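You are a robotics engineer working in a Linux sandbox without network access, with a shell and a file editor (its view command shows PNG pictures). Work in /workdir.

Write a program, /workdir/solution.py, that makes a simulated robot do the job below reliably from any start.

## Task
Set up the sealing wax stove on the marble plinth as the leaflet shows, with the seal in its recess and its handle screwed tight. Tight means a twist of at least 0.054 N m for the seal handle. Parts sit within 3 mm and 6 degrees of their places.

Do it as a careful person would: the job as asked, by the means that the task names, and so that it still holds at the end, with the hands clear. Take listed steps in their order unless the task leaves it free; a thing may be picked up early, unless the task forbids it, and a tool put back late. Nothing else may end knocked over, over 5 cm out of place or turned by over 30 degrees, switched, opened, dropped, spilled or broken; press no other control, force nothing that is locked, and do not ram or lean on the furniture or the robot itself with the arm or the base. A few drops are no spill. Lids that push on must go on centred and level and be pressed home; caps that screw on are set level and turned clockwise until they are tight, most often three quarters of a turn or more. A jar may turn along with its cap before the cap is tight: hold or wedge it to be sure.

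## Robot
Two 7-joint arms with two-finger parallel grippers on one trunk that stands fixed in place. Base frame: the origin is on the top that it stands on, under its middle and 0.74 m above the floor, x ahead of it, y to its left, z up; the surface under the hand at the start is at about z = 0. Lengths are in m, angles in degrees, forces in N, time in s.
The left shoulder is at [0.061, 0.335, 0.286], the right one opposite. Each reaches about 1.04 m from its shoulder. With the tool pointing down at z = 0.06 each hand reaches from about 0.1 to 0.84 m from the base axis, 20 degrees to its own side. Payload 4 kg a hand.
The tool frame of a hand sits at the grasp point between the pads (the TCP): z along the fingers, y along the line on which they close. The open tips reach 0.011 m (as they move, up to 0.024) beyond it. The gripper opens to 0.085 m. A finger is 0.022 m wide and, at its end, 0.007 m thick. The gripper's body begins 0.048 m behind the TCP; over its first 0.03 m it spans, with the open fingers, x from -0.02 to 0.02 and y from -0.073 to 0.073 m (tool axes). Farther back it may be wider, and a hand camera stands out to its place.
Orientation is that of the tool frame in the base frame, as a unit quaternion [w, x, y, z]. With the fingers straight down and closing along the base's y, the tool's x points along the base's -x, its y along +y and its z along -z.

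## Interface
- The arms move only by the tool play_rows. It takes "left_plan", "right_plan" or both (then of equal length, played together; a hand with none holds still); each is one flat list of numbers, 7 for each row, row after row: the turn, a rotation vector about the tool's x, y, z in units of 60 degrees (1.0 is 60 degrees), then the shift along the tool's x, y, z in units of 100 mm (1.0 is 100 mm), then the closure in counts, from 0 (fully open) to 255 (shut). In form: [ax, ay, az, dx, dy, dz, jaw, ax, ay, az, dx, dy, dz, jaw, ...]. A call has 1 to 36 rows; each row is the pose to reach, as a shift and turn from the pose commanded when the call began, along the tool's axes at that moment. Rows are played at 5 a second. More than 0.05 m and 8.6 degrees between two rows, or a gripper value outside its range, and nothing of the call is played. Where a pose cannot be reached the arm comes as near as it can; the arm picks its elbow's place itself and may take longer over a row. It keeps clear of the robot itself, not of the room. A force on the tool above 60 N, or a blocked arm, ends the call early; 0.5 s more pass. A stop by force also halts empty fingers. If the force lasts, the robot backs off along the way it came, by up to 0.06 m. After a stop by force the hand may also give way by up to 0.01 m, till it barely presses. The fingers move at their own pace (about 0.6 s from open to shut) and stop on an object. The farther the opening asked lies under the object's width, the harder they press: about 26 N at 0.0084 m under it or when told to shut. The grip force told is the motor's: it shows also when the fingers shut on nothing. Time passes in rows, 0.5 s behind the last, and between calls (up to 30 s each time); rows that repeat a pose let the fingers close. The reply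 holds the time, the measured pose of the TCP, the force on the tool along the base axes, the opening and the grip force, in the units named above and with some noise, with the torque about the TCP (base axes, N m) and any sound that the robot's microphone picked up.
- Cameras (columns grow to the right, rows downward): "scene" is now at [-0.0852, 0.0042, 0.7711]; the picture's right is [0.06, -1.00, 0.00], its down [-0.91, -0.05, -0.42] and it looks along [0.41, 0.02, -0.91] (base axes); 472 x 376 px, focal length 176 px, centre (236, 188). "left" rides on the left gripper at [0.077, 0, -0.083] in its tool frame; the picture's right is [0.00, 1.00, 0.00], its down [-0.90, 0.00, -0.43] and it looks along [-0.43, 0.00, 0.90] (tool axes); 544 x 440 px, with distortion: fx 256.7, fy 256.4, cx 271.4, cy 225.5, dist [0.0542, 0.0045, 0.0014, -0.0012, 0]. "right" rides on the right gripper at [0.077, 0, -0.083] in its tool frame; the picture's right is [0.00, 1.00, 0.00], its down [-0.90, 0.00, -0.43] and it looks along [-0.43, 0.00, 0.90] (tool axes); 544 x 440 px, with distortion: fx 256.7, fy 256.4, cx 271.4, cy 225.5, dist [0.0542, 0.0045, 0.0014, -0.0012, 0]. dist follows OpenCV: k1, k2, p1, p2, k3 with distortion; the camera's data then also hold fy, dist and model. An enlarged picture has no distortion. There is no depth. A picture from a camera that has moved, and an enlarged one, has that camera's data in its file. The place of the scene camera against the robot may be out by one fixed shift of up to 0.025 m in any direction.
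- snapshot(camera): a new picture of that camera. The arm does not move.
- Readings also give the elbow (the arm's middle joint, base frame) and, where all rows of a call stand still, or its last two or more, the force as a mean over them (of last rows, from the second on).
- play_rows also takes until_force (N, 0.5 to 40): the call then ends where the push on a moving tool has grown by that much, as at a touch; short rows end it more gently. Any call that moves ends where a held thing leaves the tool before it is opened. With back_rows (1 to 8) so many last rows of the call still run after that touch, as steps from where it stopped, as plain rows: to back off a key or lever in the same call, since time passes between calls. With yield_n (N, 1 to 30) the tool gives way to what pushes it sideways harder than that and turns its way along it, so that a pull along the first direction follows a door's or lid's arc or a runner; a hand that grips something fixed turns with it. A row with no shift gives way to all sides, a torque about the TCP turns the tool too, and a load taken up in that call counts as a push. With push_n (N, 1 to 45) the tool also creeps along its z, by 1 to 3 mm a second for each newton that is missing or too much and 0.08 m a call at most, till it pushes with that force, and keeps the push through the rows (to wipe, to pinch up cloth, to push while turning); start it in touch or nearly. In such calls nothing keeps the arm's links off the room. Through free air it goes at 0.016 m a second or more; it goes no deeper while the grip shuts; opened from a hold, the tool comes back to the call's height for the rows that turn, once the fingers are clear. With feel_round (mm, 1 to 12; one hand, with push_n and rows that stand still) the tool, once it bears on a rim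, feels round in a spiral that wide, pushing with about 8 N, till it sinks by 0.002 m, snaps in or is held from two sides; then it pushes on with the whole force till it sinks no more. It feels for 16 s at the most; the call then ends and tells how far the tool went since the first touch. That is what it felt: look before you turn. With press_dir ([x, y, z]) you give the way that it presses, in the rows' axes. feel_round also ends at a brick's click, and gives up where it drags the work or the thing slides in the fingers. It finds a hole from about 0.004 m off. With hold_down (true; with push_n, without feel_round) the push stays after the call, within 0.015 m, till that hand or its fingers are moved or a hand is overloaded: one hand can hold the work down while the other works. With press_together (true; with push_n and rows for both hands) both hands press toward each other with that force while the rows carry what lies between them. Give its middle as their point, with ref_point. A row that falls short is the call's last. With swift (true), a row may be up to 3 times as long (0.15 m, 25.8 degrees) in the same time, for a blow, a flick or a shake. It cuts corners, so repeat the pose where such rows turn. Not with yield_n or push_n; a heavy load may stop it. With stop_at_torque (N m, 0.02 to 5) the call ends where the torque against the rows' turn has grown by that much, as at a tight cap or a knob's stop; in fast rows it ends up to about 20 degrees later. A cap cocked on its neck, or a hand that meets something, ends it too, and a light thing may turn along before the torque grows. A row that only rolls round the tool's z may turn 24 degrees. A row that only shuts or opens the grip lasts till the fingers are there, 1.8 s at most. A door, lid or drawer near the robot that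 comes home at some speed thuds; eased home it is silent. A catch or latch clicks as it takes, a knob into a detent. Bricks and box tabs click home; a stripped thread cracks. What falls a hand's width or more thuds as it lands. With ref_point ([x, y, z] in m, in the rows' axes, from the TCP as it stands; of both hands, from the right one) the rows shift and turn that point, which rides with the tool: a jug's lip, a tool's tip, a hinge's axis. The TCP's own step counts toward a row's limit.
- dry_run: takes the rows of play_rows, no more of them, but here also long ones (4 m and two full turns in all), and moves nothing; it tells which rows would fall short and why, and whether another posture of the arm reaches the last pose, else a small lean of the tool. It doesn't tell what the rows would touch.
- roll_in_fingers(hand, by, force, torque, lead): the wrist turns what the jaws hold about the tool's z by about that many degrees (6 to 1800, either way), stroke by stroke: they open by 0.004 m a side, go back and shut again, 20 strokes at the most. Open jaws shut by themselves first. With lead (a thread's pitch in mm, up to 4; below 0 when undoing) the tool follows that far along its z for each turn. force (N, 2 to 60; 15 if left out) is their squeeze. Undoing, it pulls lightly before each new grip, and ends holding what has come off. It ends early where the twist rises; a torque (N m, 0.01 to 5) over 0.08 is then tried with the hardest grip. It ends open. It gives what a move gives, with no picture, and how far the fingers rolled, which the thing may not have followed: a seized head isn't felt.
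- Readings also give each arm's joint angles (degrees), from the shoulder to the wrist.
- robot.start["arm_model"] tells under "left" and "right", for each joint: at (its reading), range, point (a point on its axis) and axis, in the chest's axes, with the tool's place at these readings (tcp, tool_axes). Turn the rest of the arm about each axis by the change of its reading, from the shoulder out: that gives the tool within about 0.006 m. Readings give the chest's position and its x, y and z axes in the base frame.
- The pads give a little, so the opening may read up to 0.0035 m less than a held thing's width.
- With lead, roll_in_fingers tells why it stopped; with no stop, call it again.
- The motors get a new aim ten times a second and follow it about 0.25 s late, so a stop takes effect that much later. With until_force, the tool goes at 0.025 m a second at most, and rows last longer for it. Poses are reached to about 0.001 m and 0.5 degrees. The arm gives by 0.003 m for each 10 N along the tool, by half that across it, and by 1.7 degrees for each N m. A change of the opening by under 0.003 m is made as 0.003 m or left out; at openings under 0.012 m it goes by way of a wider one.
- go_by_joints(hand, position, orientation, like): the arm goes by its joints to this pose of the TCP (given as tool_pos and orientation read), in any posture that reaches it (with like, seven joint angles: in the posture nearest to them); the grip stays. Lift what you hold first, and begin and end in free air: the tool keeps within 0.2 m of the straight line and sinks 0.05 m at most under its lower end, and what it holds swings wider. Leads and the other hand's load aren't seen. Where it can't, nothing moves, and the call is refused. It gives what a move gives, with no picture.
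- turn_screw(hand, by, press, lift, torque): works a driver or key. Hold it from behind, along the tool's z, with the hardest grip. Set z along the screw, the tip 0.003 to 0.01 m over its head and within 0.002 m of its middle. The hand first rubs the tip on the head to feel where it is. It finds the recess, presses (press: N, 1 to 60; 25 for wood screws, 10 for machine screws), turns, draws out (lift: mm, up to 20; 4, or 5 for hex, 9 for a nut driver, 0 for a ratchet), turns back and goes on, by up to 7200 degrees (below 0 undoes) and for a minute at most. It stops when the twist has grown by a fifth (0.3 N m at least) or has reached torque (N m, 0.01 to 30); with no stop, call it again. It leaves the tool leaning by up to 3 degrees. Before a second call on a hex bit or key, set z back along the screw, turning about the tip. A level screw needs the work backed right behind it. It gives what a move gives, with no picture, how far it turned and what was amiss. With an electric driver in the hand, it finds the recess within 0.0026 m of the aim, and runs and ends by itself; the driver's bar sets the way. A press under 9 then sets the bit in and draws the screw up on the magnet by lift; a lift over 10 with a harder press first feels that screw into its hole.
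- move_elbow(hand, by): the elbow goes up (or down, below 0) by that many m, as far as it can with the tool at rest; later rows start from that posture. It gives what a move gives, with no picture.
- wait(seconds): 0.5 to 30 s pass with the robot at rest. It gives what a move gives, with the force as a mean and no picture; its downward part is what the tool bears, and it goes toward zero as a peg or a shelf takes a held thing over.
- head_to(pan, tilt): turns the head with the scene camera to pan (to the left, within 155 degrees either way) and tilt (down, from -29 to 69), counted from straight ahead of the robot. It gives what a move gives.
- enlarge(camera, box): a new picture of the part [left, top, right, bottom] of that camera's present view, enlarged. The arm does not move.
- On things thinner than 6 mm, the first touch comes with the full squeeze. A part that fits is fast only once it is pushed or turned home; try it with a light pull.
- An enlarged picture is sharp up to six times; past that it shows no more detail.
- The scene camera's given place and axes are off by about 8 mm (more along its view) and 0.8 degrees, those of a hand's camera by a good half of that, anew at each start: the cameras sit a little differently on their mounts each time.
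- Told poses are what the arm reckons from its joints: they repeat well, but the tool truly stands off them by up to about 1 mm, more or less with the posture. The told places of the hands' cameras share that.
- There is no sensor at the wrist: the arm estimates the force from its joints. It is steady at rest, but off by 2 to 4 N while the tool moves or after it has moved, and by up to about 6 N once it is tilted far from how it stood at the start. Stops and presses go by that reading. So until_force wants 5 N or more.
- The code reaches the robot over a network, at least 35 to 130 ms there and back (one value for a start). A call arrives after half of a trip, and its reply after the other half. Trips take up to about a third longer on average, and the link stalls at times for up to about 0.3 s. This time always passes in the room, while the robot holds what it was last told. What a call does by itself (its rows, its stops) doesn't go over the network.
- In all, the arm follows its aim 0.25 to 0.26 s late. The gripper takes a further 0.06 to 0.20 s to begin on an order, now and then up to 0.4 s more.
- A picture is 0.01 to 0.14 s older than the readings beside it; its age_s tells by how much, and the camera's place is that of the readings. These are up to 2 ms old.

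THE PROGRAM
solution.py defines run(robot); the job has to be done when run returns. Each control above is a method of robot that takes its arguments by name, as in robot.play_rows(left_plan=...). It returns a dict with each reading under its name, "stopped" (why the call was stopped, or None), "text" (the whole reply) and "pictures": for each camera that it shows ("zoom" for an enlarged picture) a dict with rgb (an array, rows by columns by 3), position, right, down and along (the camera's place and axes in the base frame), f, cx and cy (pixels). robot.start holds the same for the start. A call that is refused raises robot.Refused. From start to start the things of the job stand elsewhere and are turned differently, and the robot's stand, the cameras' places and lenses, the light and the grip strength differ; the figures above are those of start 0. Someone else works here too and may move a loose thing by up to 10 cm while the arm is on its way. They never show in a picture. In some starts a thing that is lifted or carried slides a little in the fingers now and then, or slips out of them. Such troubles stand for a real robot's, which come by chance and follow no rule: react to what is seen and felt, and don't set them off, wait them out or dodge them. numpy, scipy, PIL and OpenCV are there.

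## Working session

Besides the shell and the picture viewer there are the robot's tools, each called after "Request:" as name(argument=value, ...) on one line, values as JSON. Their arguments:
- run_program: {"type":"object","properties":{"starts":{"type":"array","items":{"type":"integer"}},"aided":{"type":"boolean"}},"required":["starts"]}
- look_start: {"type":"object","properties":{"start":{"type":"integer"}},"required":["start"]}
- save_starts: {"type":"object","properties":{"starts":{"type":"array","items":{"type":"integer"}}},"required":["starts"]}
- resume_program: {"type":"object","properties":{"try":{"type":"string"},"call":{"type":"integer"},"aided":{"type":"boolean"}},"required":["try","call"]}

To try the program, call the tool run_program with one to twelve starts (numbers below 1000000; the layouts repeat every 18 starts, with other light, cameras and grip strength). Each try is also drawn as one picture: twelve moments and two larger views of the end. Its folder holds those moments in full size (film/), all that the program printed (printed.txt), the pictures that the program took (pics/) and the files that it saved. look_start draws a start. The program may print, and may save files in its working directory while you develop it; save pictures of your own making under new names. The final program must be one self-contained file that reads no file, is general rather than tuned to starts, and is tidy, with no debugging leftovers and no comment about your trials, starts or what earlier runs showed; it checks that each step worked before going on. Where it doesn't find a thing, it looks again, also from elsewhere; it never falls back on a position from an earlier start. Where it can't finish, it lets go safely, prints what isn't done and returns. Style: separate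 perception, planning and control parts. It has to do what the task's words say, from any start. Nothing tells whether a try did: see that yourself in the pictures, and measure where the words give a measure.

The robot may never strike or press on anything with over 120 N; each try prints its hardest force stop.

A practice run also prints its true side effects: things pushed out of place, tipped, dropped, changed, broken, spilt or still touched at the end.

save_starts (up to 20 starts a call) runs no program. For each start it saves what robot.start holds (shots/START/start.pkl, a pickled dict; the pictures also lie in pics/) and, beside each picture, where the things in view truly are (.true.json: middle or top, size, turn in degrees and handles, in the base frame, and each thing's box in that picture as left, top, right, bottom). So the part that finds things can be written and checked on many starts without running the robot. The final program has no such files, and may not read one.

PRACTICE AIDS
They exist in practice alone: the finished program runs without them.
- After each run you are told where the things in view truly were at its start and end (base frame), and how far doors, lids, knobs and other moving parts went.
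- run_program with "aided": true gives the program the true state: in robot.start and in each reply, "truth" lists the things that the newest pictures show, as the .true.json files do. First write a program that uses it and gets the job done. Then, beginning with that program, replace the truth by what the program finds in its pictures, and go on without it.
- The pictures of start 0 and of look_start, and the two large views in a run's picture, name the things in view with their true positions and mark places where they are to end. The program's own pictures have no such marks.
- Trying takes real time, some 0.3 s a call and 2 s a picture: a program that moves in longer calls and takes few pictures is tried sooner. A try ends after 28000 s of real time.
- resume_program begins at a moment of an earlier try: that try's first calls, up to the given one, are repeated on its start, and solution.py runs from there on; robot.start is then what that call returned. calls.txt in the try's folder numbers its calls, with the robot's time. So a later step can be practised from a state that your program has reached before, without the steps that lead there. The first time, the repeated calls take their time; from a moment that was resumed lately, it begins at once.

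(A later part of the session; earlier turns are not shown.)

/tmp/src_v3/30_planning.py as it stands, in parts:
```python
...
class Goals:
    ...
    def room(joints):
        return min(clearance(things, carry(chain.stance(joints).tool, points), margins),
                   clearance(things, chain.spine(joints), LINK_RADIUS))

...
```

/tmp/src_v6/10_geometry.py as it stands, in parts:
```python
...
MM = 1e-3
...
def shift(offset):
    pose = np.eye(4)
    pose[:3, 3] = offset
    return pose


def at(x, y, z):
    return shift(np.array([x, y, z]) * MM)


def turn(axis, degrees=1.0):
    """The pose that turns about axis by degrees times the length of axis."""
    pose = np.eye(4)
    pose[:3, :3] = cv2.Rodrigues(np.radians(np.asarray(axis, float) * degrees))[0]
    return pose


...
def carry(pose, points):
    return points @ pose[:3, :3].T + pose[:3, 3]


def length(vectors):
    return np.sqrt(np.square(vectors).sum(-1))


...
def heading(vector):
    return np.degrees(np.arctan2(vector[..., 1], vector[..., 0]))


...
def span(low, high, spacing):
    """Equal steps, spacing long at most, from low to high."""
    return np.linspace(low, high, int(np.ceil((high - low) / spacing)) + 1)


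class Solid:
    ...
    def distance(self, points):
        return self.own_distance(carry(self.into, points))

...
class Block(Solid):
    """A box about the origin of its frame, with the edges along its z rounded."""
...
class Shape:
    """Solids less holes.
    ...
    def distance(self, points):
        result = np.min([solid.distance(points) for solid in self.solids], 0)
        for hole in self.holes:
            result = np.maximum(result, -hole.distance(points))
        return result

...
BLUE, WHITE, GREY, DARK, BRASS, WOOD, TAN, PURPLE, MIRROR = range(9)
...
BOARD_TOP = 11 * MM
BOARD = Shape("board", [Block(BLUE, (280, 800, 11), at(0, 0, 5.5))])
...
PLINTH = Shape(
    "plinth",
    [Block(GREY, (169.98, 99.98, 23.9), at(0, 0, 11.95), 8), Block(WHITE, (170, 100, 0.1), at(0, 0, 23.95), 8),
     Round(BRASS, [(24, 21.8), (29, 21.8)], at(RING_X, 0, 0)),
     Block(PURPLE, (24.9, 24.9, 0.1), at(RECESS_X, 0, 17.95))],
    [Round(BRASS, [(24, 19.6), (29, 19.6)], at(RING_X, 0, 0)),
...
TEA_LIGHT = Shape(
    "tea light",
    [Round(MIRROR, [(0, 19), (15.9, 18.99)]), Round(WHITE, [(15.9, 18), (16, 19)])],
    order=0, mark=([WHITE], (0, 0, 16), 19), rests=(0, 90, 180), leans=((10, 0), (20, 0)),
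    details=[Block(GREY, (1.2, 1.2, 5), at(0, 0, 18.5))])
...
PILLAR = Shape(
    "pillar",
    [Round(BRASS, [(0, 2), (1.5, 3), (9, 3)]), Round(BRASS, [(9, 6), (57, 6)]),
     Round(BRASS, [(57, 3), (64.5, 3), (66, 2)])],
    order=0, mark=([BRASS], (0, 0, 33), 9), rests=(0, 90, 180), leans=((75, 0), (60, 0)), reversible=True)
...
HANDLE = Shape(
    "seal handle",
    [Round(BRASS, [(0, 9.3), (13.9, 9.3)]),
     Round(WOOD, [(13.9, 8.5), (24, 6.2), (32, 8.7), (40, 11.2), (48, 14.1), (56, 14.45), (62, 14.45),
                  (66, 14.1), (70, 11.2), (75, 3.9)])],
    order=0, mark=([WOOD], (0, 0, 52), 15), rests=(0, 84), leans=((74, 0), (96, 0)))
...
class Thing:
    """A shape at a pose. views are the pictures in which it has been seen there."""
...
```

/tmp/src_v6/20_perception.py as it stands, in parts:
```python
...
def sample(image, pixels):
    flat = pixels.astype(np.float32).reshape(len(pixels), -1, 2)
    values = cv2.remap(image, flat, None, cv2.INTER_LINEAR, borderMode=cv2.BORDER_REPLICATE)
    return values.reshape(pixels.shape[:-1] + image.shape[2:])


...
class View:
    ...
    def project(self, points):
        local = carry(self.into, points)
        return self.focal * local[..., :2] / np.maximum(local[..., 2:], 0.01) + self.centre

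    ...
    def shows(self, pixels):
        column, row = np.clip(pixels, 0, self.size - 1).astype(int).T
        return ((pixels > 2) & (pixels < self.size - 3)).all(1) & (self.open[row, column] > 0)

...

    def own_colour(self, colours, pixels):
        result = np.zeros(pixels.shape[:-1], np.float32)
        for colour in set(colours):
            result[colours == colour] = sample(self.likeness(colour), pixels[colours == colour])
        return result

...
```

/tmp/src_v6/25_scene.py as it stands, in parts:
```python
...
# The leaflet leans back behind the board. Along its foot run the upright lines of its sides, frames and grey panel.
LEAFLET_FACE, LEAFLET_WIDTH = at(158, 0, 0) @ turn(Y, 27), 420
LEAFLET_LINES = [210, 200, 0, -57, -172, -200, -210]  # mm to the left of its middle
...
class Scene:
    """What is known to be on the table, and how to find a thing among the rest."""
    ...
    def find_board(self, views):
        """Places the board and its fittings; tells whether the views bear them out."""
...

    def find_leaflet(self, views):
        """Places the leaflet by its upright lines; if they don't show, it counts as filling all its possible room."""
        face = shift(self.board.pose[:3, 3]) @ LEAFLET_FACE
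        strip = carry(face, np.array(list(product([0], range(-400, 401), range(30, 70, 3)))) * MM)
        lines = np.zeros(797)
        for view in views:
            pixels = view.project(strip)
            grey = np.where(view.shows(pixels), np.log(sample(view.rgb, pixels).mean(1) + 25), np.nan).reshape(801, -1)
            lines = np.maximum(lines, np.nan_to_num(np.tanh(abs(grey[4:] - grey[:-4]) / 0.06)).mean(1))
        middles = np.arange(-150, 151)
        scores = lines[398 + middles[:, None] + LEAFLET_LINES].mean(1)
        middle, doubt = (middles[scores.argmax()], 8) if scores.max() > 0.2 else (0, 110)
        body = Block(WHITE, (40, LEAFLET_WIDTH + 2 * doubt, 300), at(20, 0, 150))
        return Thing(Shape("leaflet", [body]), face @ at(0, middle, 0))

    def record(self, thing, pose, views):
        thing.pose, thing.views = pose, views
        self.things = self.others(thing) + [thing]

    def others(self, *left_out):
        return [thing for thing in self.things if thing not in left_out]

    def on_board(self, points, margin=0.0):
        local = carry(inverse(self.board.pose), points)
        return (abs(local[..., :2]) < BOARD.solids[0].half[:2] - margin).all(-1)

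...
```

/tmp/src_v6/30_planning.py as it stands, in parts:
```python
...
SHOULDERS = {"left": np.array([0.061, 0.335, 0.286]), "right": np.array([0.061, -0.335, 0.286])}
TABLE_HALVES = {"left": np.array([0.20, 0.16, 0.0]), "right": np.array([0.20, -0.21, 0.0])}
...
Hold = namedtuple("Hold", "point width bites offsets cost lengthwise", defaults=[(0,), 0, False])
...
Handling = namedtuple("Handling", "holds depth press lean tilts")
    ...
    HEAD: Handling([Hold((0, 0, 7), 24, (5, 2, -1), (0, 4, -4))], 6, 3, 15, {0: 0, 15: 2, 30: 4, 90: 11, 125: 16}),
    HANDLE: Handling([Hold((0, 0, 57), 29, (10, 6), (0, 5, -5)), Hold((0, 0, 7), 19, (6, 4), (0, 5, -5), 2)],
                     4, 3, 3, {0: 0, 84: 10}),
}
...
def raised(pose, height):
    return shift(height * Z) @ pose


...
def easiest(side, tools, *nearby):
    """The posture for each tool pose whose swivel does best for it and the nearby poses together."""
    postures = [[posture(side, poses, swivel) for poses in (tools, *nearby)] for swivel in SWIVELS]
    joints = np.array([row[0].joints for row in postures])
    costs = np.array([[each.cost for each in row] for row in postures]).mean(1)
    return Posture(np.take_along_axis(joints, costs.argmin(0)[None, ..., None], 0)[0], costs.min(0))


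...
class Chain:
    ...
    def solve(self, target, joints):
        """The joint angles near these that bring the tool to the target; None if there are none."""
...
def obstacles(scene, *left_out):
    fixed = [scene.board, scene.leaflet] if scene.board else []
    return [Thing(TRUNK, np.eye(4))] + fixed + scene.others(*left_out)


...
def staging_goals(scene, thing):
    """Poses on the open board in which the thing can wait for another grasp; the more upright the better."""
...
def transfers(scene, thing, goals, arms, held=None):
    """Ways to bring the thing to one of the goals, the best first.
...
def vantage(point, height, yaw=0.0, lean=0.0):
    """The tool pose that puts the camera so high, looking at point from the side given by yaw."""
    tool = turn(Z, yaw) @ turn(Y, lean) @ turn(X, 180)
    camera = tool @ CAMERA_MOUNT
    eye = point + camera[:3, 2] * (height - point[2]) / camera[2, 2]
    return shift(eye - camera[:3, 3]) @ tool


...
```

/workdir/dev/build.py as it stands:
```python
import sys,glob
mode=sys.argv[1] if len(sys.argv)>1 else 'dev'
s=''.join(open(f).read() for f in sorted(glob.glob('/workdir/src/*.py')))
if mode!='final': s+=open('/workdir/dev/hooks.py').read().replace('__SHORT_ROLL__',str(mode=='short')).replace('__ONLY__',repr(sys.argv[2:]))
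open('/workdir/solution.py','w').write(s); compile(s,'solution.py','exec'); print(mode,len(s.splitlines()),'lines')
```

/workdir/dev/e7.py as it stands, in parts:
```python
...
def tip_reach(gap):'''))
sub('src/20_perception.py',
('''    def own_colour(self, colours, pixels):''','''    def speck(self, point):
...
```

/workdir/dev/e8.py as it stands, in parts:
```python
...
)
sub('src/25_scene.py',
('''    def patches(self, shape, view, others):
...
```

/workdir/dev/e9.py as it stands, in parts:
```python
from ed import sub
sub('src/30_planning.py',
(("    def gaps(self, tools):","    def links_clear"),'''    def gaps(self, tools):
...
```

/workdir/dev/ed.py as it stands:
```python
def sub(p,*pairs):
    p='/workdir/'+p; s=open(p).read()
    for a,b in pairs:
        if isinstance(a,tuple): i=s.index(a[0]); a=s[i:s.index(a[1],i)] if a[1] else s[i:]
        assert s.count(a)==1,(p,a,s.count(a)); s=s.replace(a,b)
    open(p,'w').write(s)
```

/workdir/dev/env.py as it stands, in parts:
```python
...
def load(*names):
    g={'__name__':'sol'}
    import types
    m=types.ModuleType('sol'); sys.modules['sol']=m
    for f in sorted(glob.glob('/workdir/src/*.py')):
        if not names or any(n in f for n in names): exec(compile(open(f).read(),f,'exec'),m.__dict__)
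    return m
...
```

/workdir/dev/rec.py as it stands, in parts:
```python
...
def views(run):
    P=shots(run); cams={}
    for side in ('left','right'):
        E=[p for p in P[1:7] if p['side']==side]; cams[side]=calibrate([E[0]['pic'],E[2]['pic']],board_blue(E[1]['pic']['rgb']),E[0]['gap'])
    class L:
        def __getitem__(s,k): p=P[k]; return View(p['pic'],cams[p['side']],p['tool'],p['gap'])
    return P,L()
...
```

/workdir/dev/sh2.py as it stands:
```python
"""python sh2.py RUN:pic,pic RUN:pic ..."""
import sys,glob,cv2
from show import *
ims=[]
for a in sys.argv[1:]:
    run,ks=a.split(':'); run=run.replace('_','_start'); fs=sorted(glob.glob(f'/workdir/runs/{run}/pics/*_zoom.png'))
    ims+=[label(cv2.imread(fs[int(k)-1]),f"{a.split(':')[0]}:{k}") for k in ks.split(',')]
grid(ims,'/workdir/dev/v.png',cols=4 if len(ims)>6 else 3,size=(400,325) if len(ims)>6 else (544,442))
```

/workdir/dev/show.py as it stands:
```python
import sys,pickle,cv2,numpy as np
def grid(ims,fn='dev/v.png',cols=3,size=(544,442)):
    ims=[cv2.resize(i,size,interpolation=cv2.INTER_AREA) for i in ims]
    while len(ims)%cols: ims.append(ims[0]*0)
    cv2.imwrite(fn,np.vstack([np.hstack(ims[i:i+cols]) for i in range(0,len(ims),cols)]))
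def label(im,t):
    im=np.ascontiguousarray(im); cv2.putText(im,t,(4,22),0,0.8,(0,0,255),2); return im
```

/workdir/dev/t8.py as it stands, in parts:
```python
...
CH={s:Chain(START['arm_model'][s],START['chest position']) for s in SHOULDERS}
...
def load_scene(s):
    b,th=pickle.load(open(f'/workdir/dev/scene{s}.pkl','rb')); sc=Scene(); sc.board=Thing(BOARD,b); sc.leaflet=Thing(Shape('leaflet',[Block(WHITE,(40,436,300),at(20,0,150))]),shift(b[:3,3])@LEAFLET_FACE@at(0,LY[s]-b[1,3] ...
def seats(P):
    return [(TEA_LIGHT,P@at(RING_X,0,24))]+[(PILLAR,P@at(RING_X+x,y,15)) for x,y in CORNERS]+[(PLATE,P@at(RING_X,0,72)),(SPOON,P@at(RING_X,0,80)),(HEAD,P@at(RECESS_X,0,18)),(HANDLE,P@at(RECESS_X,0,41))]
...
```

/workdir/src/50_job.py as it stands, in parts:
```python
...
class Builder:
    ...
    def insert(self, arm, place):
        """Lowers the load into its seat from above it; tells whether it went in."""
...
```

```bash
cd /workdir; python - <<'E'
import sys; sys.path.insert(0,'dev')
from ed import sub
sub('src/25_scene.py',
("LEAFLET_FACE, LEAFLET_WIDTH = at(158, 0, 0) @ turn(Y, 27), 420","LEAFLET_FOOT, LEAFLET_LEAN, LEAFLET_WIDTH = (156, 188), 27, 420  # its foot stands so many mm behind the board's middle"),
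(("    def find_leaflet","    def record"),'''    def find_leaflet(self, views):
        """Places the leaflet by its upright lines; if they don't show, it counts as filling all its possible room."""
        strip = np.array(list(product([0], range(-400, 401), range(30, 70, 4)))) * MM
        middles, options = np.arange(-150, 151), []
        for foot, yaw in product(span(*LEAFLET_FOOT, 2), span(-3, 3, 1)):
            face = shift(self.board.pose[:3, 3]) @ at(foot, 0, 0) @ turn(Z, yaw) @ turn(Y, LEAFLET_LEAN)
            lines = 0
            for view in views:
                pixels = view.project(carry(face, strip))
                grey = np.log(sample(view.rgb, pixels).mean(1) + 25)
                grey = np.where(view.shows(pixels), grey, np.nan).reshape(801, -1)
                lines += np.nan_to_num(np.tanh(abs(grey[4:] - grey[:-4]) / 0.06)).mean(1) / len(views)
            scores = lines[398 + middles[:, None] + LEAFLET_LINES].mean(1)
            options.append((scores.max(), face @ at(0, middles[scores.argmax()], 0)))
        score, pose = max(options, key=lambda option: option[0])
        doubt = 8
        self.dbg = score
        body = Block(WHITE, (40, LEAFLET_WIDTH + 2 * doubt, 300), at(20, 0, 150))
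        return Thing(Shape("leaflet", [body]), pose)

'''))
E
cat > dev/a1.py <<'E'
from env import *
from rec import views
import json
for run in sys.argv[1:]:
    P,V=views(run); sc=Scene(); t0=time.time(); sc.find_board([V[3],V[5]]); s=int(run.split('start')[1])%18
    T=[t for f in glob.glob(f'/workdir/shots/{s}/pics/*.true.json') for t in (lambda d:d if isinstance(d,list) else d['things'])(json.load(open(f))) if 'leaflet' in t['name']][0]
    L=sc.leaflet.pose; yaw=heading(L[:3,1])-90; c=carry(turn(Z,-(T['yaw']+90)),np.array(T['centre'])-L[:3,3])/MM
    print(run,f"score {sc.dbg:.2f} foot {(L[0,3]-sc.board.pose[0,3])/MM:.0f} yaw err {yaw-(T['yaw']+90):.1f} centre-foot {c[0]:.1f} {c[1]:.1f} {time.time()-t0:.1f}s")
E
cd dev; bash par.sh a1.py $(cd ../runs; ls -d 02[012]*)
```

```text
020_start112 score 0.30 foot 159 yaw err 0.0 centre-foot 104.1 -0.2 0.3s
020_start117 score 0.57 foot 164 yaw err -2.0 centre-foot 96.0 -4.1 0.3s
020_start124 score 0.37 foot 156 yaw err 0.0 centre-foot 106.8 -3.7 0.3s
021_start108 score 0.22 foot 156 yaw err -1.0 centre-foot 113.7 -3.6 0.3s
021_start110 score 0.46 foot 174 yaw err -1.0 centre-foot 99.0 -3.8 0.3s
021_start113 score 0.33 foot 156 yaw err -2.0 centre-foot 104.0 0.5 0.3s
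021_start115 score 0.41 foot 159 yaw err 0.0 centre-foot 103.6 -1.3 0.3s
021_start119 score 0.34 foot 156 yaw err -1.0 centre-foot 101.1 0.7 0.3s
021_start121 score 0.31 foot 157 yaw err 1.0 centre-foot 111.3 5.3 0.3s
022_start126 score 0.15 foot 159 yaw err 2.0 centre-foot 110.5 -9.4 0.3s
022_start128 score 0.47 foot 176 yaw err -1.0 centre-foot 97.1 -1.4 0.3s
022_start130 score 0.31 foot 159 yaw err 0.0 centre-foot 104.9 -0.3 0.3s
022_start132 score 0.26 foot 156 yaw err 0.0 centre-foot 111.7 0.2 0.3s
022_start134 score 0.46 foot 156 yaw err 0.0 centre-foot 97.4 -3.0 0.3s
022_start136 score 0.15 foot 158 yaw err 0.0 centre-foot 122.4 -10.7 0.3s
020_start116 score 0.49 foot 158 yaw err -1.0 centre-foot 97.7 -3.1 0.3s
020_start123 score 0.40 foot 160 yaw err 2.0 centre-foot 102.5 1.2 0.3s
020_start125 score 0.47 foot 166 yaw err -1.0 centre-foot 99.8 -2.2 0.3s
021_start109 score 0.39 foot 158 yaw err 0.0 centre-foot 107.7 0.6 0.3s
021_start111 score 0.20 foot 156 yaw err 1.0 centre-foot 115.2 3.0 0.3s
021_start114 score 0.34 foot 156 yaw err 0.0 centre-foot 110.9 2.7 0.3s
021_start118 score 0.18 foot 160 yaw err -1.0 centre-foot 123.4 -11.7 0.3s
021_start120 score 0.45 foot 156 yaw err 0.0 centre-foot 95.9 -1.9 0.3s
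021_start122 score 0.40 foot 156 yaw err 1.0 centre-foot 99.7 0.1 0.3s
022_start127 score 0.31 foot 159 yaw err -1.0 centre-foot 104.4 -0.8 0.3s
022_start129 score 0.19 foot 155 yaw err 2.0 centre-foot 116.4 2.7 0.3s
022_start131 score 0.44 foot 156 yaw err -1.0 centre-foot 105.5 -0.3 0.3s
022_start133 score 0.33 foot 158 yaw err 2.0 centre-foot 108.8 3.1 0.3s
022_start135 score 0.51 foot 164 yaw err -1.0 centre-foot 95.2 -2.4 0.3s
022_start137 score 0.36 foot 155 yaw err 1.0 centre-foot 101.1 -0.7 0.3s
```

```bash
cd /workdir/dev; python - <<'E'
import json,glob
for s in range(18):
    A=[t for f in glob.glob(f'/workdir/shots/{s}/pics/*.true.json') for t in (lambda d:d if isinstance(d,list) else d['things'])(json.load(open(f)))]
    T=[t for t in A if 'leaflet' in t['name']][0]; B=[t for t in A if 'board' in t['name']][0]
    print(s,T['centre'],T['size'],T['yaw'],B['centre'],round(T['centre'][0]-B['centre'][0],3))
E
python sh2.py 022_126:3,5 021_118:3,5 020_117:3,5
```

```text
0 [0.612, -0.038, 0.133] [0.42, 0.193, 0.265] -89.0 [0.34, 0.035, 0.012] 0.272
1 [0.605, -0.097, 0.133] [0.42, 0.193, 0.265] -90.0 [0.34, -0.065, 0.012] 0.265
2 [0.561, -0.142, 0.133] [0.42, 0.193, 0.265] -89.0 [0.29, -0.065, 0.012] 0.271
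3 [0.613, -0.042, 0.133] [0.42, 0.193, 0.265] -90.0 [0.34, -0.065, 0.012] 0.273
4 [0.604, -0.148, 0.133] [0.42, 0.193, 0.265] -92.0 [0.34, -0.065, 0.012] 0.264
5 [0.6, -0.046, 0.133] [0.42, 0.193, 0.265] -88.0 [0.34, -0.065, 0.012] 0.26
6 [0.609, -0.052, 0.133] [0.42, 0.193, 0.265] -91.0 [0.34, -0.065, 0.012] 0.269
7 [0.604, -0.093, 0.133] [0.42, 0.193, 0.265] -92.0 [0.339, -0.072, 0.012] 0.265
8 [0.595, -0.065, 0.133] [0.42, 0.193, 0.265] -90.0 [0.34, -0.065, 0.012] 0.255
9 [0.55, -0.071, 0.133] [0.42, 0.193, 0.265] -91.0 [0.29, -0.065, 0.012] 0.26
10 [0.614, -0.15, 0.133] [0.42, 0.193, 0.265] -90.0 [0.332, -0.118, 0.012] 0.282
11 [0.597, 0.073, 0.133] [0.42, 0.193, 0.265] -89.0 [0.34, 0.035, 0.012] 0.257
12 [0.595, -0.065, 0.133] [0.42, 0.193, 0.265] -90.0 [0.34, -0.065, 0.012] 0.255
13 [0.609, 0.049, 0.133] [0.42, 0.193, 0.265] -92.0 [0.34, -0.015, 0.012] 0.269
14 [0.595, 0.047, 0.133] [0.42, 0.193, 0.265] -91.0 [0.34, 0.035, 0.012] 0.255
15 [0.605, -0.06, 0.133] [0.42, 0.193, 0.265] -92.0 [0.34, -0.065, 0.012] 0.265
16 [0.604, -0.176, 0.133] [0.42, 0.193, 0.265] -89.0 [0.341, -0.183, 0.012] 0.263
17 [0.556, -0.21, 0.133] [0.42, 0.193, 0.265] -88.0 [0.29, -0.115, 0.012] 0.266
```

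View /workdir/dev/v.png

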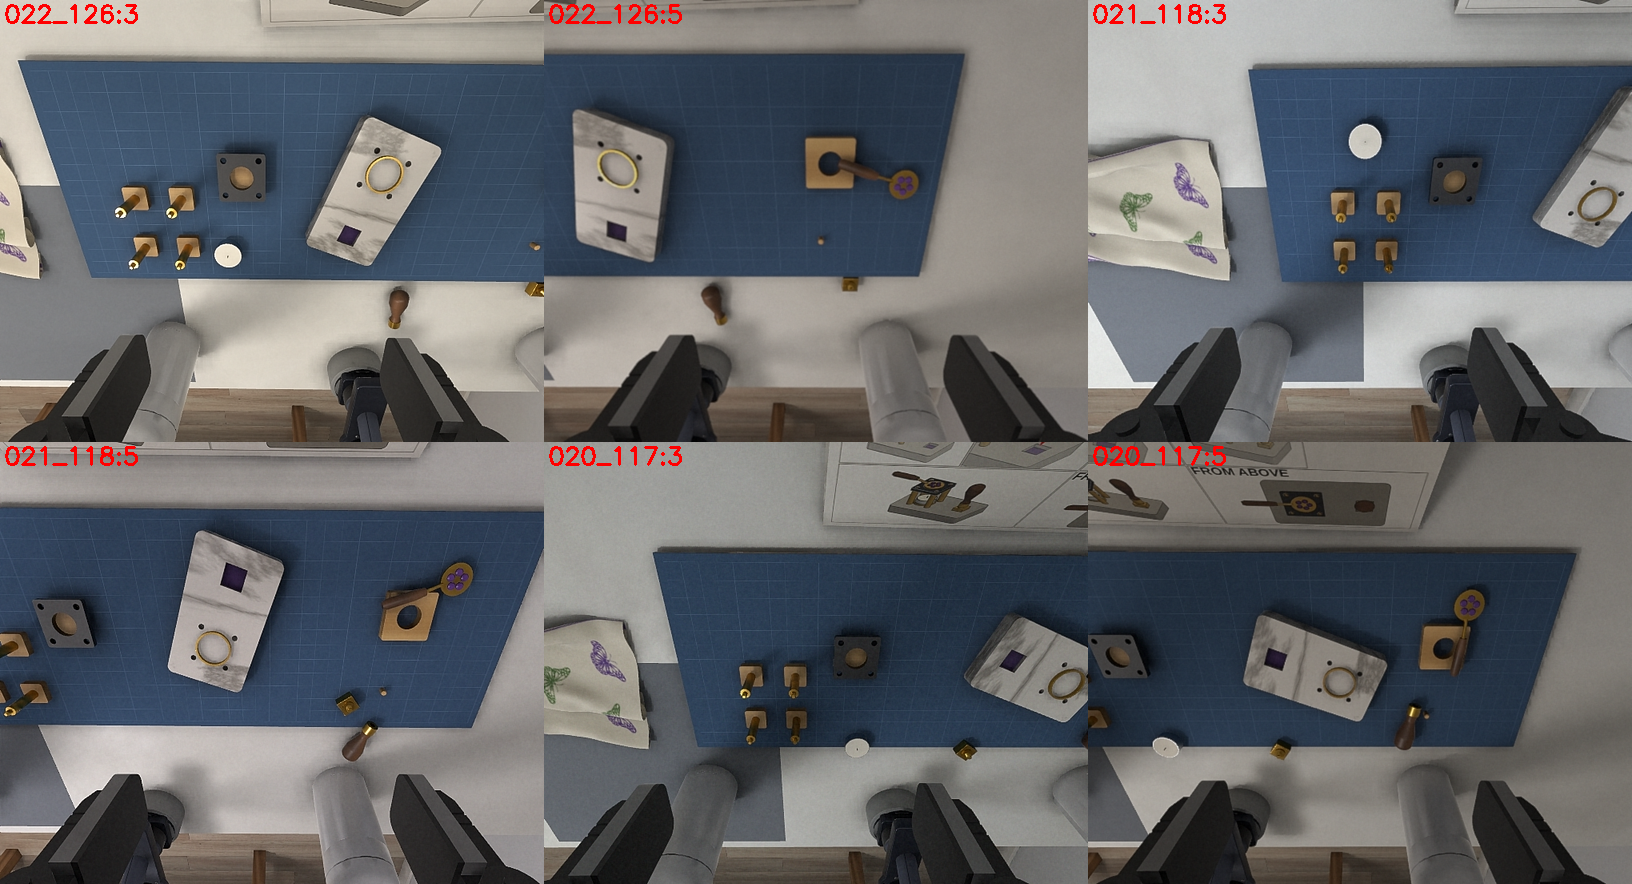

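```bash
cd /workdir/dev; cat > a2.py <<'E'
from env import *
from rec import views
import json
ims=[]
for run,ks in (('022_start126',(3,5)),('020_start117',(3,5)),('022_start130',(3,5,61)),('021_start118',(3,5))):
    P,V=views(run); s=int(run.split('start')[1])%18
    T=[t for f in glob.glob(f'/workdir/shots/{s}/pics/*.true.json') for t in (lambda d:d if isinstance(d,list) else d['things'])(json.load(open(f))) if 'leaflet' in t['name']][0]
    F=shift([*T['centre'][:2],0])@turn(Z,T['yaw']+90)@at(-96.5,0,0)@turn(Y,27)
    for k in ks:
        v=V[k]; g=np.array([(0,y,z) for z in np.arange(50,-20,-0.5) for y in np.arange(240,-240,-0.33)])*MM
        px=v.project(carry(F,g)); im=(sample(v.rgb,px.reshape(140,-1,2))*v.shows(px).reshape(140,-1,1)).astype(np.uint8)[...,::-1].copy()
        im[100,:30]=(0,0,255); im[80,:30]=(0,255,0); ims.append(im)
cv2.imwrite('v.png',np.vstack(ims))
E
python a2.py
```

```text
(no output)
```

View /workdir/dev/v.png

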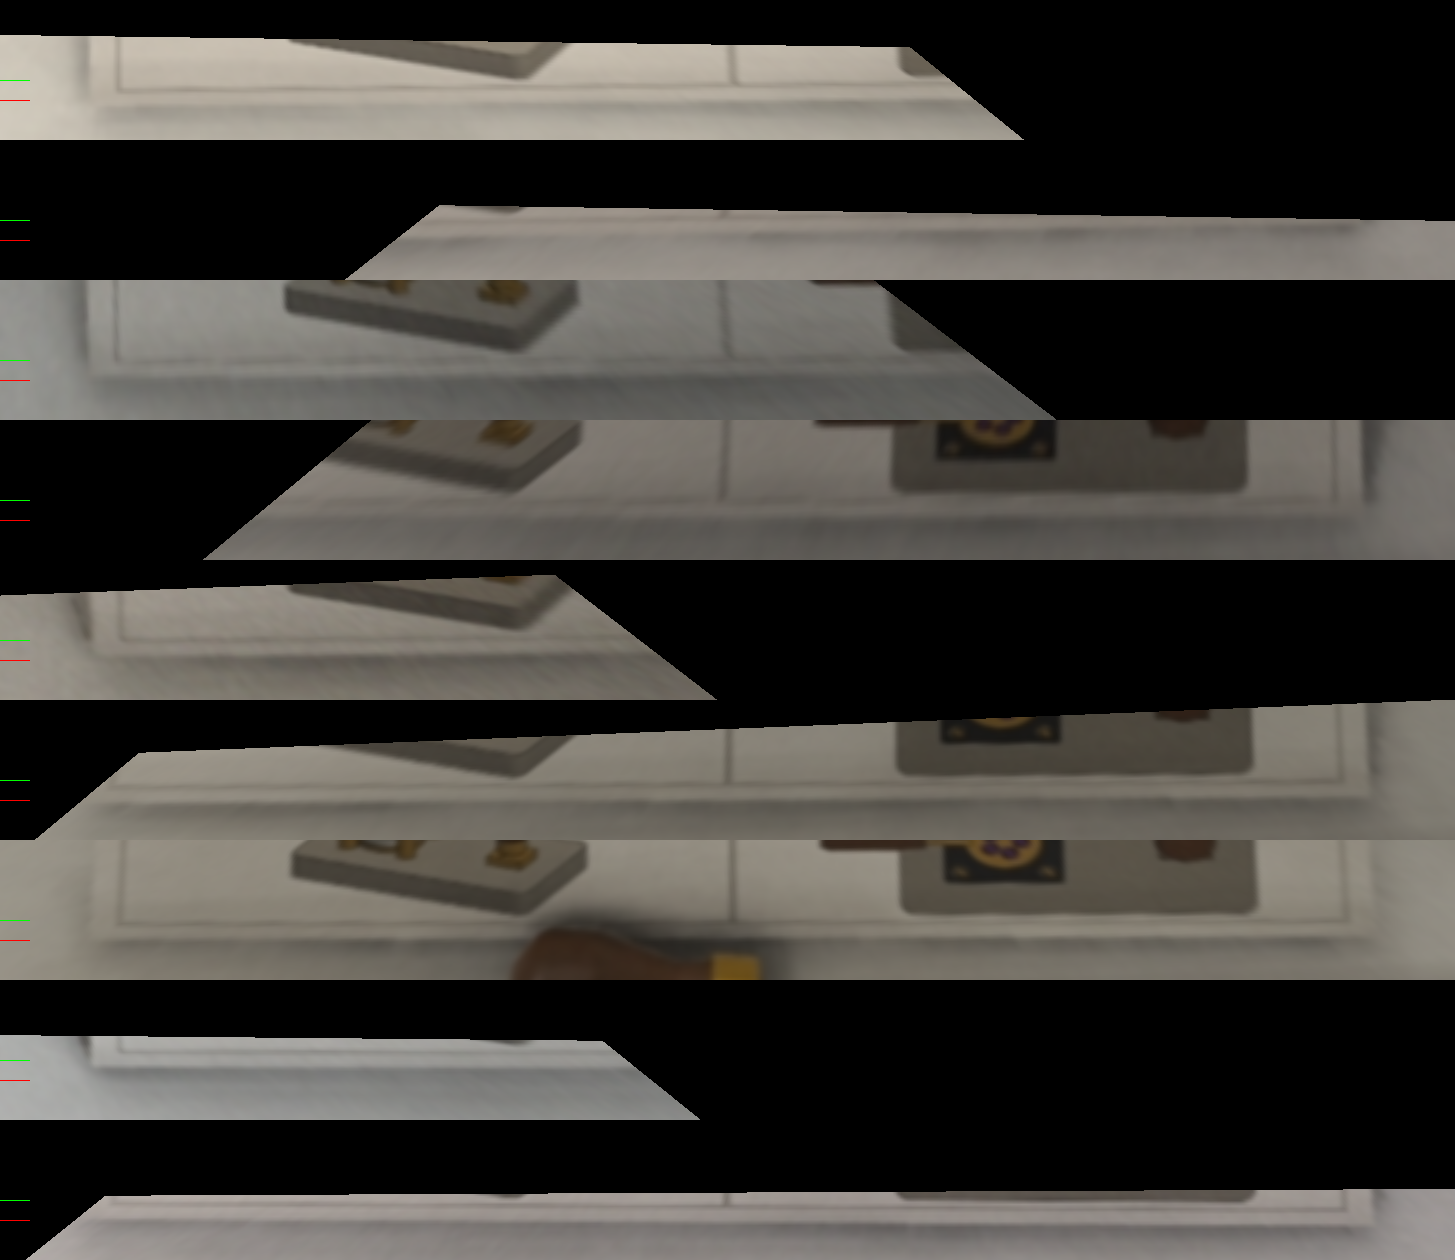

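```bash
cd /workdir; python - <<'E'
import sys; sys.path.insert(0,'dev')
from ed import sub
sub('src/25_scene.py',
("LEAFLET_FOOT, LEAFLET_LEAN, LEAFLET_WIDTH = (156, 188), 27, 420  # its foot stands so many mm behind the board's middle",
"LEAFLET_FOOT, LEAFLET_LEAN, LEAFLET_WIDTH = (154, 190), 27, 420  # its foot is so many mm behind the board's middle"),
(("    def find_leaflet","    def record"),'''    def find_leaflet(self, views):
        """Places the leaflet by its foot and its upright lines; if they don't show, it fills all its possible room."""
        def steps(face, ys, heights, across):
            points = carry(face, np.array(list(product([0], ys, heights))) * MM)
            return np.reshape([view.step(points, 2 * MM * face[:3, :3] @ across) for view in views],
                              (len(views), len(ys), -1))

        faces = [shift(self.board.pose[:3, 3]) @ at(foot, 0, 0) @ turn(Z, yaw) @ turn(Y, LEAFLET_LEAN)
                 for foot, yaw in product(span(*LEAFLET_FOOT, 1), (0, -1, 1, -2, 2))]
        face = max(faces, key=lambda face: steps(face, range(-130, 131, 2), [0], Z).sum())
        lines = abs(steps(face, range(-400, 401), range(12, 40, 2), Y)).mean(2).max(0)
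        middles = np.arange(-150, 151)
        scores = lines[400 + middles[:, None] + LEAFLET_LINES].mean(1)
        seen = scores.max() > 0.15
        self.dbg = scores.max(), np.sort(scores[abs(middles - middles[scores.argmax()]) > 15])[-1]
        body = Block(WHITE, (40, LEAFLET_WIDTH + (16 if seen else 220), 300), at(18, 0, 150))
        return Thing(Shape("leaflet", [body]), face @ at(0, middles[scores.argmax()], 0) if seen else faces[0])

'''))
sub('src/20_perception.py',('''    def own_colour(self''','''    def step(self, points, offset):
        """How much brighter it is just beyond each point than just short of it, from -1 to 1; 0 out of view."""
        ends = [self.project(points + sign * offset) for sign in (1, -1)]
        beyond, short = (np.log(sample(self.rgb, pixels).mean(1) + 25) for pixels in ends)
        return np.tanh((beyond - short) / 0.06) * self.shows(ends[0])

    def own_colour(self'''))
E
sed -i 's/score {sc.dbg:.2f}/score {sc.dbg[0]:.2f} {sc.dbg[1]:.2f}/' dev/a1.py
cd dev; bash par.sh a1.py $(cd ../runs; ls -d 02[012]*)
```

```text
020_start112 score 0.69 0.36 foot 167 yaw err 0.0 centre-foot 96.1 0.5 0.2s
020_start117 score 0.90 0.43 foot 164 yaw err 0.0 centre-foot 95.9 -0.1 0.2s
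020_start124 score 0.82 0.45 foot 167 yaw err 0.0 centre-foot 95.8 -2.5 0.2s
021_start108 score 0.46 0.23 foot 176 yaw err 0.0 centre-foot 93.5 -0.3 0.2s
021_start110 score 0.72 0.55 foot 179 yaw err 0.0 centre-foot 93.6 1.3 0.2s
021_start113 score 0.84 0.44 foot 165 yaw err 0.0 centre-foot 94.5 -0.2 0.2s
021_start115 score 0.89 0.45 foot 169 yaw err 0.0 centre-foot 93.6 -1.6 0.2s
021_start119 score 0.90 0.43 foot 162 yaw err -1.0 centre-foot 95.1 -2.2 0.2s
021_start121 score 0.57 0.37 foot 177 yaw err 0.0 centre-foot 91.2 -0.3 0.2s
022_start126 score 0.40 0.25 foot 175 yaw err 1.0 centre-foot 95.5 0.9 0.2s
022_start128 score 0.72 0.56 foot 179 yaw err 0.0 centre-foot 93.8 0.6 0.2s
022_start130 score 0.84 0.43 foot 168 yaw err 0.0 centre-foot 95.9 1.4 0.2s
022_start132 score 0.68 0.29 foot 173 yaw err 0.0 centre-foot 94.8 -0.1 0.2s
022_start134 score 0.91 0.42 foot 158 yaw err 0.0 centre-foot 95.4 -2.0 0.2s
022_start136 score 0.21 0.09 foot 186 yaw err 0.0 centre-foot 94.4 0.3 0.2s
020_start116 score 0.91 0.45 foot 160 yaw err -1.0 centre-foot 95.7 -2.1 0.2s
020_start123 score 0.79 0.64 foot 168 yaw err 0.0 centre-foot 94.3 -2.1 0.2s
020_start125 score 0.75 0.40 foot 169 yaw err -1.0 centre-foot 96.9 0.9 0.2s
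021_start109 score 0.92 0.42 foot 169 yaw err 0.0 centre-foot 96.7 0.6 0.2s
021_start111 score 0.48 0.23 foot 177 yaw err 0.0 centre-foot 93.8 2.0 0.2s
021_start114 score 0.74 0.40 foot 173 yaw err -1.0 centre-foot 93.6 0.4 0.2s
021_start118 score 0.22 0.09 foot 186 yaw err -1.0 centre-foot 96.6 -0.7 0.2s
021_start120 score 0.89 0.44 foot 158 yaw err 0.0 centre-foot 93.9 -0.9 0.2s
021_start122 score 0.72 0.52 foot 154 yaw err 3.0 centre-foot 102.1 3.1 0.2s
022_start127 score 0.82 0.37 foot 169 yaw err 0.0 centre-foot 94.8 0.2 0.2s
022_start129 score 0.36 0.17 foot 178 yaw err 0.0 centre-foot 93.7 -0.4 0.2s
022_start131 score 0.89 0.45 foot 164 yaw err 0.0 centre-foot 96.8 -3.0 0.2s
022_start133 score 0.87 0.41 foot 170 yaw err 0.0 centre-foot 96.4 0.7 0.2s
022_start135 score 0.84 0.47 foot 164 yaw err 0.0 centre-foot 95.1 -1.4 0.2s
022_start137 score 0.94 0.47 foot 162 yaw err 0.0 centre-foot 93.4 -2.5 0.2s
```

```bash
cd /workdir; sed -i 's/= (154, 190), 27, 420/= (157, 190), 27, 420/' src/25_scene.py; cd dev; bash par.sh a1.py 021_start122 022_start134 021_start120 020_start116; sed -i '/self.dbg = /d' ../src/25_scene.py; grep -n "LEAFLET" ../src/*.py; grep -ln "against\|foot" *.py; for f in v*.py w*.py x*.py u*.py; do echo "$f: $(head -1 $f | cut -c1-120)"; done 2>/dev/null
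```

```text
021_start122 score 0.73 0.56 foot 164 yaw err 1.0 centre-foot 91.8 -3.1 0.2s
021_start120 score 0.89 0.44 foot 158 yaw err 0.0 centre-foot 93.9 -0.9 0.2s
022_start134 score 0.91 0.42 foot 158 yaw err 0.0 centre-foot 95.4 -2.0 0.2s
020_start116 score 0.91 0.45 foot 160 yaw err -1.0 centre-foot 95.7 -2.1 0.2s
../src/25_scene.py:7:LEAFLET_FOOT, LEAFLET_LEAN, LEAFLET_WIDTH = (157, 190), 27, 420  # its foot is so many mm behind the board's middle
../src/25_scene.py:8:LEAFLET_LINES = [210, 200, 0, -57, -172, -200, -210]  # mm to the left of its middle
../src/25_scene.py:45:        faces = [shift(self.board.pose[:3, 3]) @ at(foot, 0, 0) @ turn(Z, yaw) @ turn(Y, LEAFLET_LEAN)
../src/25_scene.py:46:                 for foot, yaw in product(span(*LEAFLET_FOOT, 1), (0, -1, 1, -2, 2))]
../src/25_scene.py:50:        scores = lines[400 + middles[:, None] + LEAFLET_LINES].mean(1)
../src/25_scene.py:52:        body = Block(WHITE, (40, LEAFLET_WIDTH + (16 if seen else 220), 300), at(18, 0, 150))
../src/25_scene.py:69:        behind = (x > 0.165) & (abs(points[..., 1] - self.leaflet.middle[1]) < (LEAFLET_WIDTH / 2 + 15) * MM)
a.py
a1.py
e1.py
e2.py
e5.py
exp10.py
exp12.py
exp8.py
kin0.py
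t4.py
v*.py: 
w1.py: from at import *
w2.py: from at import *
w3.py: from at import *
w4.py: from at import *
w5.py: from t8 import *
w6.py: from at import *
x1.py: from at import *
x2.py: from env import *
x3.py: from env import *
x4.py: from env import *
x5.py: from env import *
x6.py: from env import *
x7.py: from env import *
x8.py: from y1 import *
x9.py: import replay,pickle,sys
u1.py: # spot on wide views
u2.py: # head recognition on recorded views
u3.py: from rec import *
u4.py: from rec import *
u5.py: import pickle,glob,numpy as np
u6.py: from rec import *
u7.py: from rec import *
```

```bash
cd /workdir/dev; cat w5.py; cat t9.py | head -50; grep -h "DROP" ../runs/*/trace.txt | wc -l; grep -h -A8 "slipped out" ../runs/02*/trace.txt | grep "accept.* ok" | cut -c1-110 | head -40
```

```text
from t8 import *
def lying(sc,shape,rng,near):
    for _ in range(1000):
        p=np.array([*(near[:2]+rng.normal(0,0.11,2)),0]); yaw=rng.uniform(0,360)
        tilt={PILLAR:90,HANDLE:84}[shape]
        def place(p):
            th=Thing(shape,turn(Z,yaw)@turn(Y,-tilt)); th.pose=shift(p-th.middle*[1,1,0])@th.pose
            sk=carry(th.pose,shape.skin); th.pose=raised(th.pose,BOARD_TOP*sc.on_board(sk).any()-th.bottom); return th
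        def free(th):
            sk=carry(th.pose,shape.skin); return min(o.distance(sk).min() for o in obstacles(sc) if o.shape is not BOARD)>0.5*MM and sk[:,0].min()>-0.02 and sc.on_table(sk).all()
        th=place(p)
        if not free(th): continue
        d=carry(turn(Z,yaw+90),X)*rng.choice([-1,1])
        for k in range(int(rng.uniform(0,60))):
            n=place(p+2*MM*d)
            if not free(n) or n.bottom>th.bottom+MM: return th,True
            p,th=p+2*MM*d,n
        return th,False
for s in map(int,sys.argv[1:]):
    sc=load_scene(s); rng=np.random.default_rng(s); P=[t for t in sc.things if t.shape is PLINTH][0]
    Q={side:CH[side].solve(T:=vantage(TABLE_HALVES[side],0.43,lean=7),easiest(side,T).joints) for side in SHOULDERS}
    for k in range(16):
        shape=(PILLAR,HANDLE)[k%2]; src=[t for t in sc.things if t.shape is shape][0]; base=sc.things; sc.things=sc.others(src)
        u=rng.uniform(); th,touch=lying(sc,shape,rng,src.middle*u+P.middle*(1-u)); sc.record(th,th.pose,[])
        tr=next(transfers(sc,th,staging_goals(sc,th),Q),None)
        sk=carry(th.pose,shape.skin); near=min((o for o in obstacles(sc,th) if o.shape is not BOARD),key=lambda o:o.distance(sk).min())
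        if tr is None: print(s,shape.name,'NONE',(th.middle/MM).round(),round(heading(th.pose[:3,2])),near.shape.name,round(near.distance(sk).min()/MM))
        else: print(s,shape.name,'ok',touch)
        sc.things=base
from t8 import *
sc=load_scene(5); th=[t for t in sc.things if t.shape is HANDLE][0]
print(th.pose)
tools={'left':shift([0.39,0.15,0.34])@turn(X,180),'right':shift([0.39,-0.19,0.34])@turn(X,180)}
for tr in islice(transfers(sc,th,staging_goals(sc,th),tools),6):
    pick,put=th.pose@tr.grip.pose,tr.goal@tr.grip.pose; O=obstacles(sc,th); side=tr.side
    r=next(routes(tr.side,raised(pick,0.045),raised(put,0.04),posture(tr.side,pick).roll,O,tr.grip.width,carry(inverse(tr.grip.pose),th.shape.skin[::4])),None)
    r0=next(routes(tr.side,tools[tr.side],pick@STAND_OFF,posture(tr.side,tools[tr.side]).roll,obstacles(sc),tr.grip.width+9,np.zeros((0,3))),None)
    print(side,pd(side,pick),'|',pd(side,put),r0 and len(r0),r and len(r))
    if r0 is None:
        for b,h in product((0,0.08),(0,-1,1)):
            sw=swing(side,tools[side],raised(pick@STAND_OFF,0.1),posture(side,tools[side]).roll,b,h)
            print(b,h,np.array([clearance(O,*hand_points(T,38))/MM for T in sw]).round(), posture(side,np.array(sw)).stretch.min())
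43
 118.9 c50  p21    accept(pillar) ok s[0.59] [313.0,12.8,16.8]
 130.4 c54  p22    accept(pillar) ok s[0.59,0.57] d[-1.5,1.7,-0.4] r[0.2,0.0,-0.0]
 240.5 c132 p39    accept(pillar) ok s[0.65] [419.8,335.2,16.7]
 252.6 c137 p40    accept(pillar) ok s[0.65] d[-0.9,0.6,-0.1] r[0.0,0.0,0.2]
 469.8 c265 p67    accept(seal head) ok s[0.53] [185.9,-114.2,12.4]
 507.3 c280 p71    accept(seal head) ok s[0.58] [142.7,-40.9,12.0]
 515.5 c284 p72    accept(seal head) ok s[0.58,0.75] d[-1.7,0.8,-0.4] r[0.0,0.0,-0.3]
 311.9 c174 p53    accept(spoon) ok s[0.71] [241.9,-288.1,16.1]
 420.7 c232 p66    accept(seal head) ok s[0.5] [336.5,-71.0,24.4]
 427.6 c236 p67    accept(seal head) ok s[0.52,0.7] d[-1.3,-0.8,-0.1] r[0.0,-0.1,0.0]
 370.4 c218 p61    accept(seal head) ok s[0.48] [253.1,-12.4,24.4]
 376.7 c222 p62    accept(seal head) ok s[0.5,0.69] d[-2.1,0.8,-0.2] r[0.0,-0.1,0.0]
 371.5 c191 p56    accept(plate) ok s[0.67] [362.1,194.2,27.0]
 378.6 c195 p57    accept(plate) ok s[0.71] d[-0.5,1.5,-0.1] r[0.0,-0.1,0.0]
 394.5 c218 p62    accept(seal handle) ok s[0.69] [492.7,-115.5,13.2]
 317.0 c180 p58    accept(plate) ok s[0.53] [389.0,-38.0,15.0]
 391.5 c223 p67    accept(spoon) ok s[0.7] [428.5,-269.9,19.5]
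 401.7 c227 p68    accept(spoon) ok s[0.7] d[0.1,-0.0,-0.8] r[0.1,0.6,0.1]
 153.7 c80  p27    accept(pillar) ok s[0.62] [290.4,109.2,27.5]
 366.1 c205 p52    accept(spoon) ok s[0.61] [341.4,-306.3,19.6]
 375.0 c209 p53    accept(spoon) ok s[0.78] d[-2.3,1.1,-0.7] r[-1.6,4.6,-0.4]
 293.9 c163 p52    accept(spoon) ok s[0.72] [419.2,24.1,20.4]
 304.7 c167 p53    accept(spoon) ok s[0.77] d[0.8,-0.5,0.0] r[0.0,0.0,-0.3]
 361.4 c197 p60    accept(spoon) ok s[0.79] [184.1,-349.2,6.6]
 374.1 c202 p61    accept(spoon) ok s[0.73] d[0.9,-1.4,0.9] r[-0.4,0.5,0.1]
 471.4 c256 p73    accept(seal head) ok s[0.47] [271.5,-103.8,23.0]
 483.1 c260 p74    accept(seal head) ok s[0.49,0.71] d[-1.5,0.3,-0.7] r[0.0,-0.1,-0.1]
 589.3 c320 p89    accept(seal handle) ok s[0.64] [282.1,-156.8,23.9]
 597.0 c324 p90    accept(seal handle) ok s[0.64,0.42] d[-0.1,-1.6,-0.5] r[-0.0,-0.0,-0.0]
 649.5 c355 p100   accept(seal handle) ok s[0.51] [361.9,-54.6,48.5]
 662.9 c359 p101   accept(seal handle) ok s[0.52,0.56] d[0.4,-0.8,0.5] r[0.4,0.0,-6.2]
```

```bash
cd /workdir; python - <<'E'
import sys; sys.path.insert(0,'dev')
from ed import sub
sub('src/30_planning.py',("""    HANDLE: Handling([Hold((0, 0, 57), 29, (10, 6), (0, 5, -5)), Hold((0, 0, 7), 19, (6, 4), (0, 5, -5), 2)],
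                     4, 3, 3,""","""    HANDLE: Handling([Hold((0, 0, 57), 29, (10, 6), (0, 5, -5)), Hold((0, 0, 7), 19, (6, 4), (0, 5, -5), 2),
                      Hold((0, 0, 37.5), 75, (6, 3), (0, 5, -5), 6, True)],
                     4, 3, 3,"""))
E
cd dev; sed -i "s/shift(b\[:3,3\])@LEAFLET_FACE@/shift(b[:3,3])@at(166,0,0)@turn(Y,27)@/" t8.py
cat > a3.py <<'E'
"""parts that rolled up against something: can a hand get them?"""
from t8 import *
def lying(sc,shape,rng,near):
    tilt={PILLAR:90,HANDLE:84,TEA_LIGHT:90}[shape]
    def place(p,yaw):
        th=Thing(shape,turn(Z,yaw)@turn(Y,-tilt)); th.pose=shift(p-th.middle*[1,1,0])@th.pose
        return Thing(shape,raised(th.pose,BOARD_TOP*sc.on_board(p)-th.bottom))
    def free(th):
        sk=carry(th.pose,shape.skin); O=[o for o in obstacles(sc) if length(o.middle-th.middle)<o.shape.radius+0.05]
        return min([o.distance(sk).min() for o in O if o.shape is not BOARD or th.bottom<5*MM]+[1])>0.2*MM and sk[:,0].min()>-0.02
    for _ in range(1000):
        p=np.array([*(near[:2]+rng.normal(0,0.05,2)),0]); yaw=rng.uniform(0,360); th=place(p,yaw)
        if not free(th): continue
        sg=rng.choice([-1,1]); touched=False
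        for k in range(int(rng.uniform(0,100))):
            d=carry(turn(Z,yaw+90),X)*sg*2*MM
            for q,y in [(p+d,yaw),(p+d*.5,yaw+3),(p+d*.5,yaw-3)]:
                n=place(q,y)
                if free(n) and n.bottom<th.bottom+MM: p,yaw,th=q,y,n; break
                if sc.on_board(p) and not sc.on_board(q) and free(n:=place(q+8*d,y)): p,yaw,th=q+8*d,y,n; break
                touched=True
            else: return th,True
        return th,touched
if __name__=='__main__':
 for s in map(int,sys.argv[1:]):
    sc=load_scene(s); rng=np.random.default_rng(s); P=[t for t in sc.things if t.shape is PLINTH][0]
    Q={side:CH[side].solve(T:=vantage(TABLE_HALVES[side],0.43,lean=7),easiest(side,T).joints) for side in SHOULDERS}
    done=[]; out=[]
    for shape,seat in seats(P.pose):
        src=[t for t in sc.things if t.shape is shape and t not in done][0]; done.append(src)
        for k in range({PILLAR:6,HANDLE:14,TEA_LIGHT:4}.get(shape,0)):
            base=sc.things; sc.things=sc.others(src)
            u=rng.uniform(); th,touch=lying(sc,shape,rng,src.middle*u+seat[:3,3]*(1-u)); sc.record(th,th.pose,[])
            tr=next(transfers(sc,th,staging_goals(sc,th),Q),None)
            sk=carry(th.pose,shape.skin); near=sorted(obstacles(sc,th),key=lambda o:o.distance(sk).min()+(o.shape is BOARD and th.bottom>5*MM))[:2]
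            if tr is None: print(s,shape.name,'NONE',(th.middle/MM).round(),round(heading(th.pose[:3,2])),[(o.shape.name,round(o.distance(sk).min()/MM)) for o in near]); out.append([(t.shape.name,t.pose) for t in sc.things])
            else: print(s,shape.name,'ok',touch,tr.grip.width)
            sc.things=base
        src.pose=seat
    pickle.dump(out,open(f'/tmp/stuck{s}.pkl','wb'))
E
time bash par.sh a3.py 0 1 2 3 5 6 7 10 11 12 13 14 > /tmp/o.txt; grep NONE /tmp/o.txt; grep -v NONE /tmp/o.txt | cut -d' ' -f2- | sort | uniq -c
```

```text
2 pillar NONE [284. 108.  17.] -90 [('plate', 0), ('plate stand', 1)]
5 pillar NONE [339. 125.  17.] 68 [('plate stand', 0), ('plate', 0)]
12 seal handle NONE [  56. -279.   13.] 20 [('trunk', 1), ('board', 106)]
    117 pillar ok False 12
      3 pillar ok False 66
     87 pillar ok True 12
     25 pillar ok True 6
     54 pillar ok True 66
      3 seal handle ok False 19
     62 seal handle ok False 29
      1 seal handle ok False 75
     14 seal handle ok True 19
     63 seal handle ok True 29
     24 seal handle ok True 75
     25 tea light ok False 38
     23 tea light ok True 38
real	7m13.724s
user	14m7.757s
sys	0m2.034s
```

```bash
cd /workdir; python dev/build.py dev; cat dev/replay.py
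```

```text
dev 2105 lines
"""python dev/replay.py RUN [src]: runs the program of that try (or the present sources) on its recorded replies"""
import sys,glob,pickle,cv2,types,numpy as np
class Done(BaseException): pass
class Replay:
    replay=1
    class Refused(Exception): pass
    def __init__(s,run,stop=None):
        s.start,s.log=pickle.load(open(f'/workdir/runs/{run}/log.pkl','rb')); s.k=0; s.p=0; s.stop=stop
        s.pics=sorted(glob.glob(f'/workdir/runs/{run}/pics/*_zoom.png'))
    def __getattr__(s,name):
        def call(**kw):
            if s.k>=len(s.log) or s.k==s.stop: raise Done('end')
            n,k,r=s.log[s.k]; s.k+=1
            if n!=name: raise Done(f'call {s.k}: recorded {n}, asked {name}')
            if isinstance(r,str): raise s.Refused(r)
            r=dict(r)
            if n=='enlarge':
                r['pictures']={'zoom':dict(r['pictures']['zoom'],rgb=cv2.imread(s.pics[s.p])[...,::-1].copy())}; s.p+=1
            return r
        return call
def module(run=None,only=[]):
    m=types.ModuleType('sol'); sys.modules['sol']=m
    if run: exec(compile(open(f'/workdir/runs/{run}/solution.py').read(),'solution.py','exec'),m.__dict__)
    else:
        for f in sorted(glob.glob('/workdir/src/*.py'))+['/workdir/dev/hooks.py']: exec(compile(open(f).read().replace('__SHORT_ROLL__','False').replace('__ONLY__',repr(only)),f,'exec'),m.__dict__)
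    return m
def play(m,run,stop=None):
    try: m.run(Replay(run,stop))
    except Done as e: print('replay ended:',e)
if __name__=='__main__':
    m=module(None if len(sys.argv)>2 else sys.argv[1]); play(m,sys.argv[1]); print('\n'.join(m._TRACE))
```

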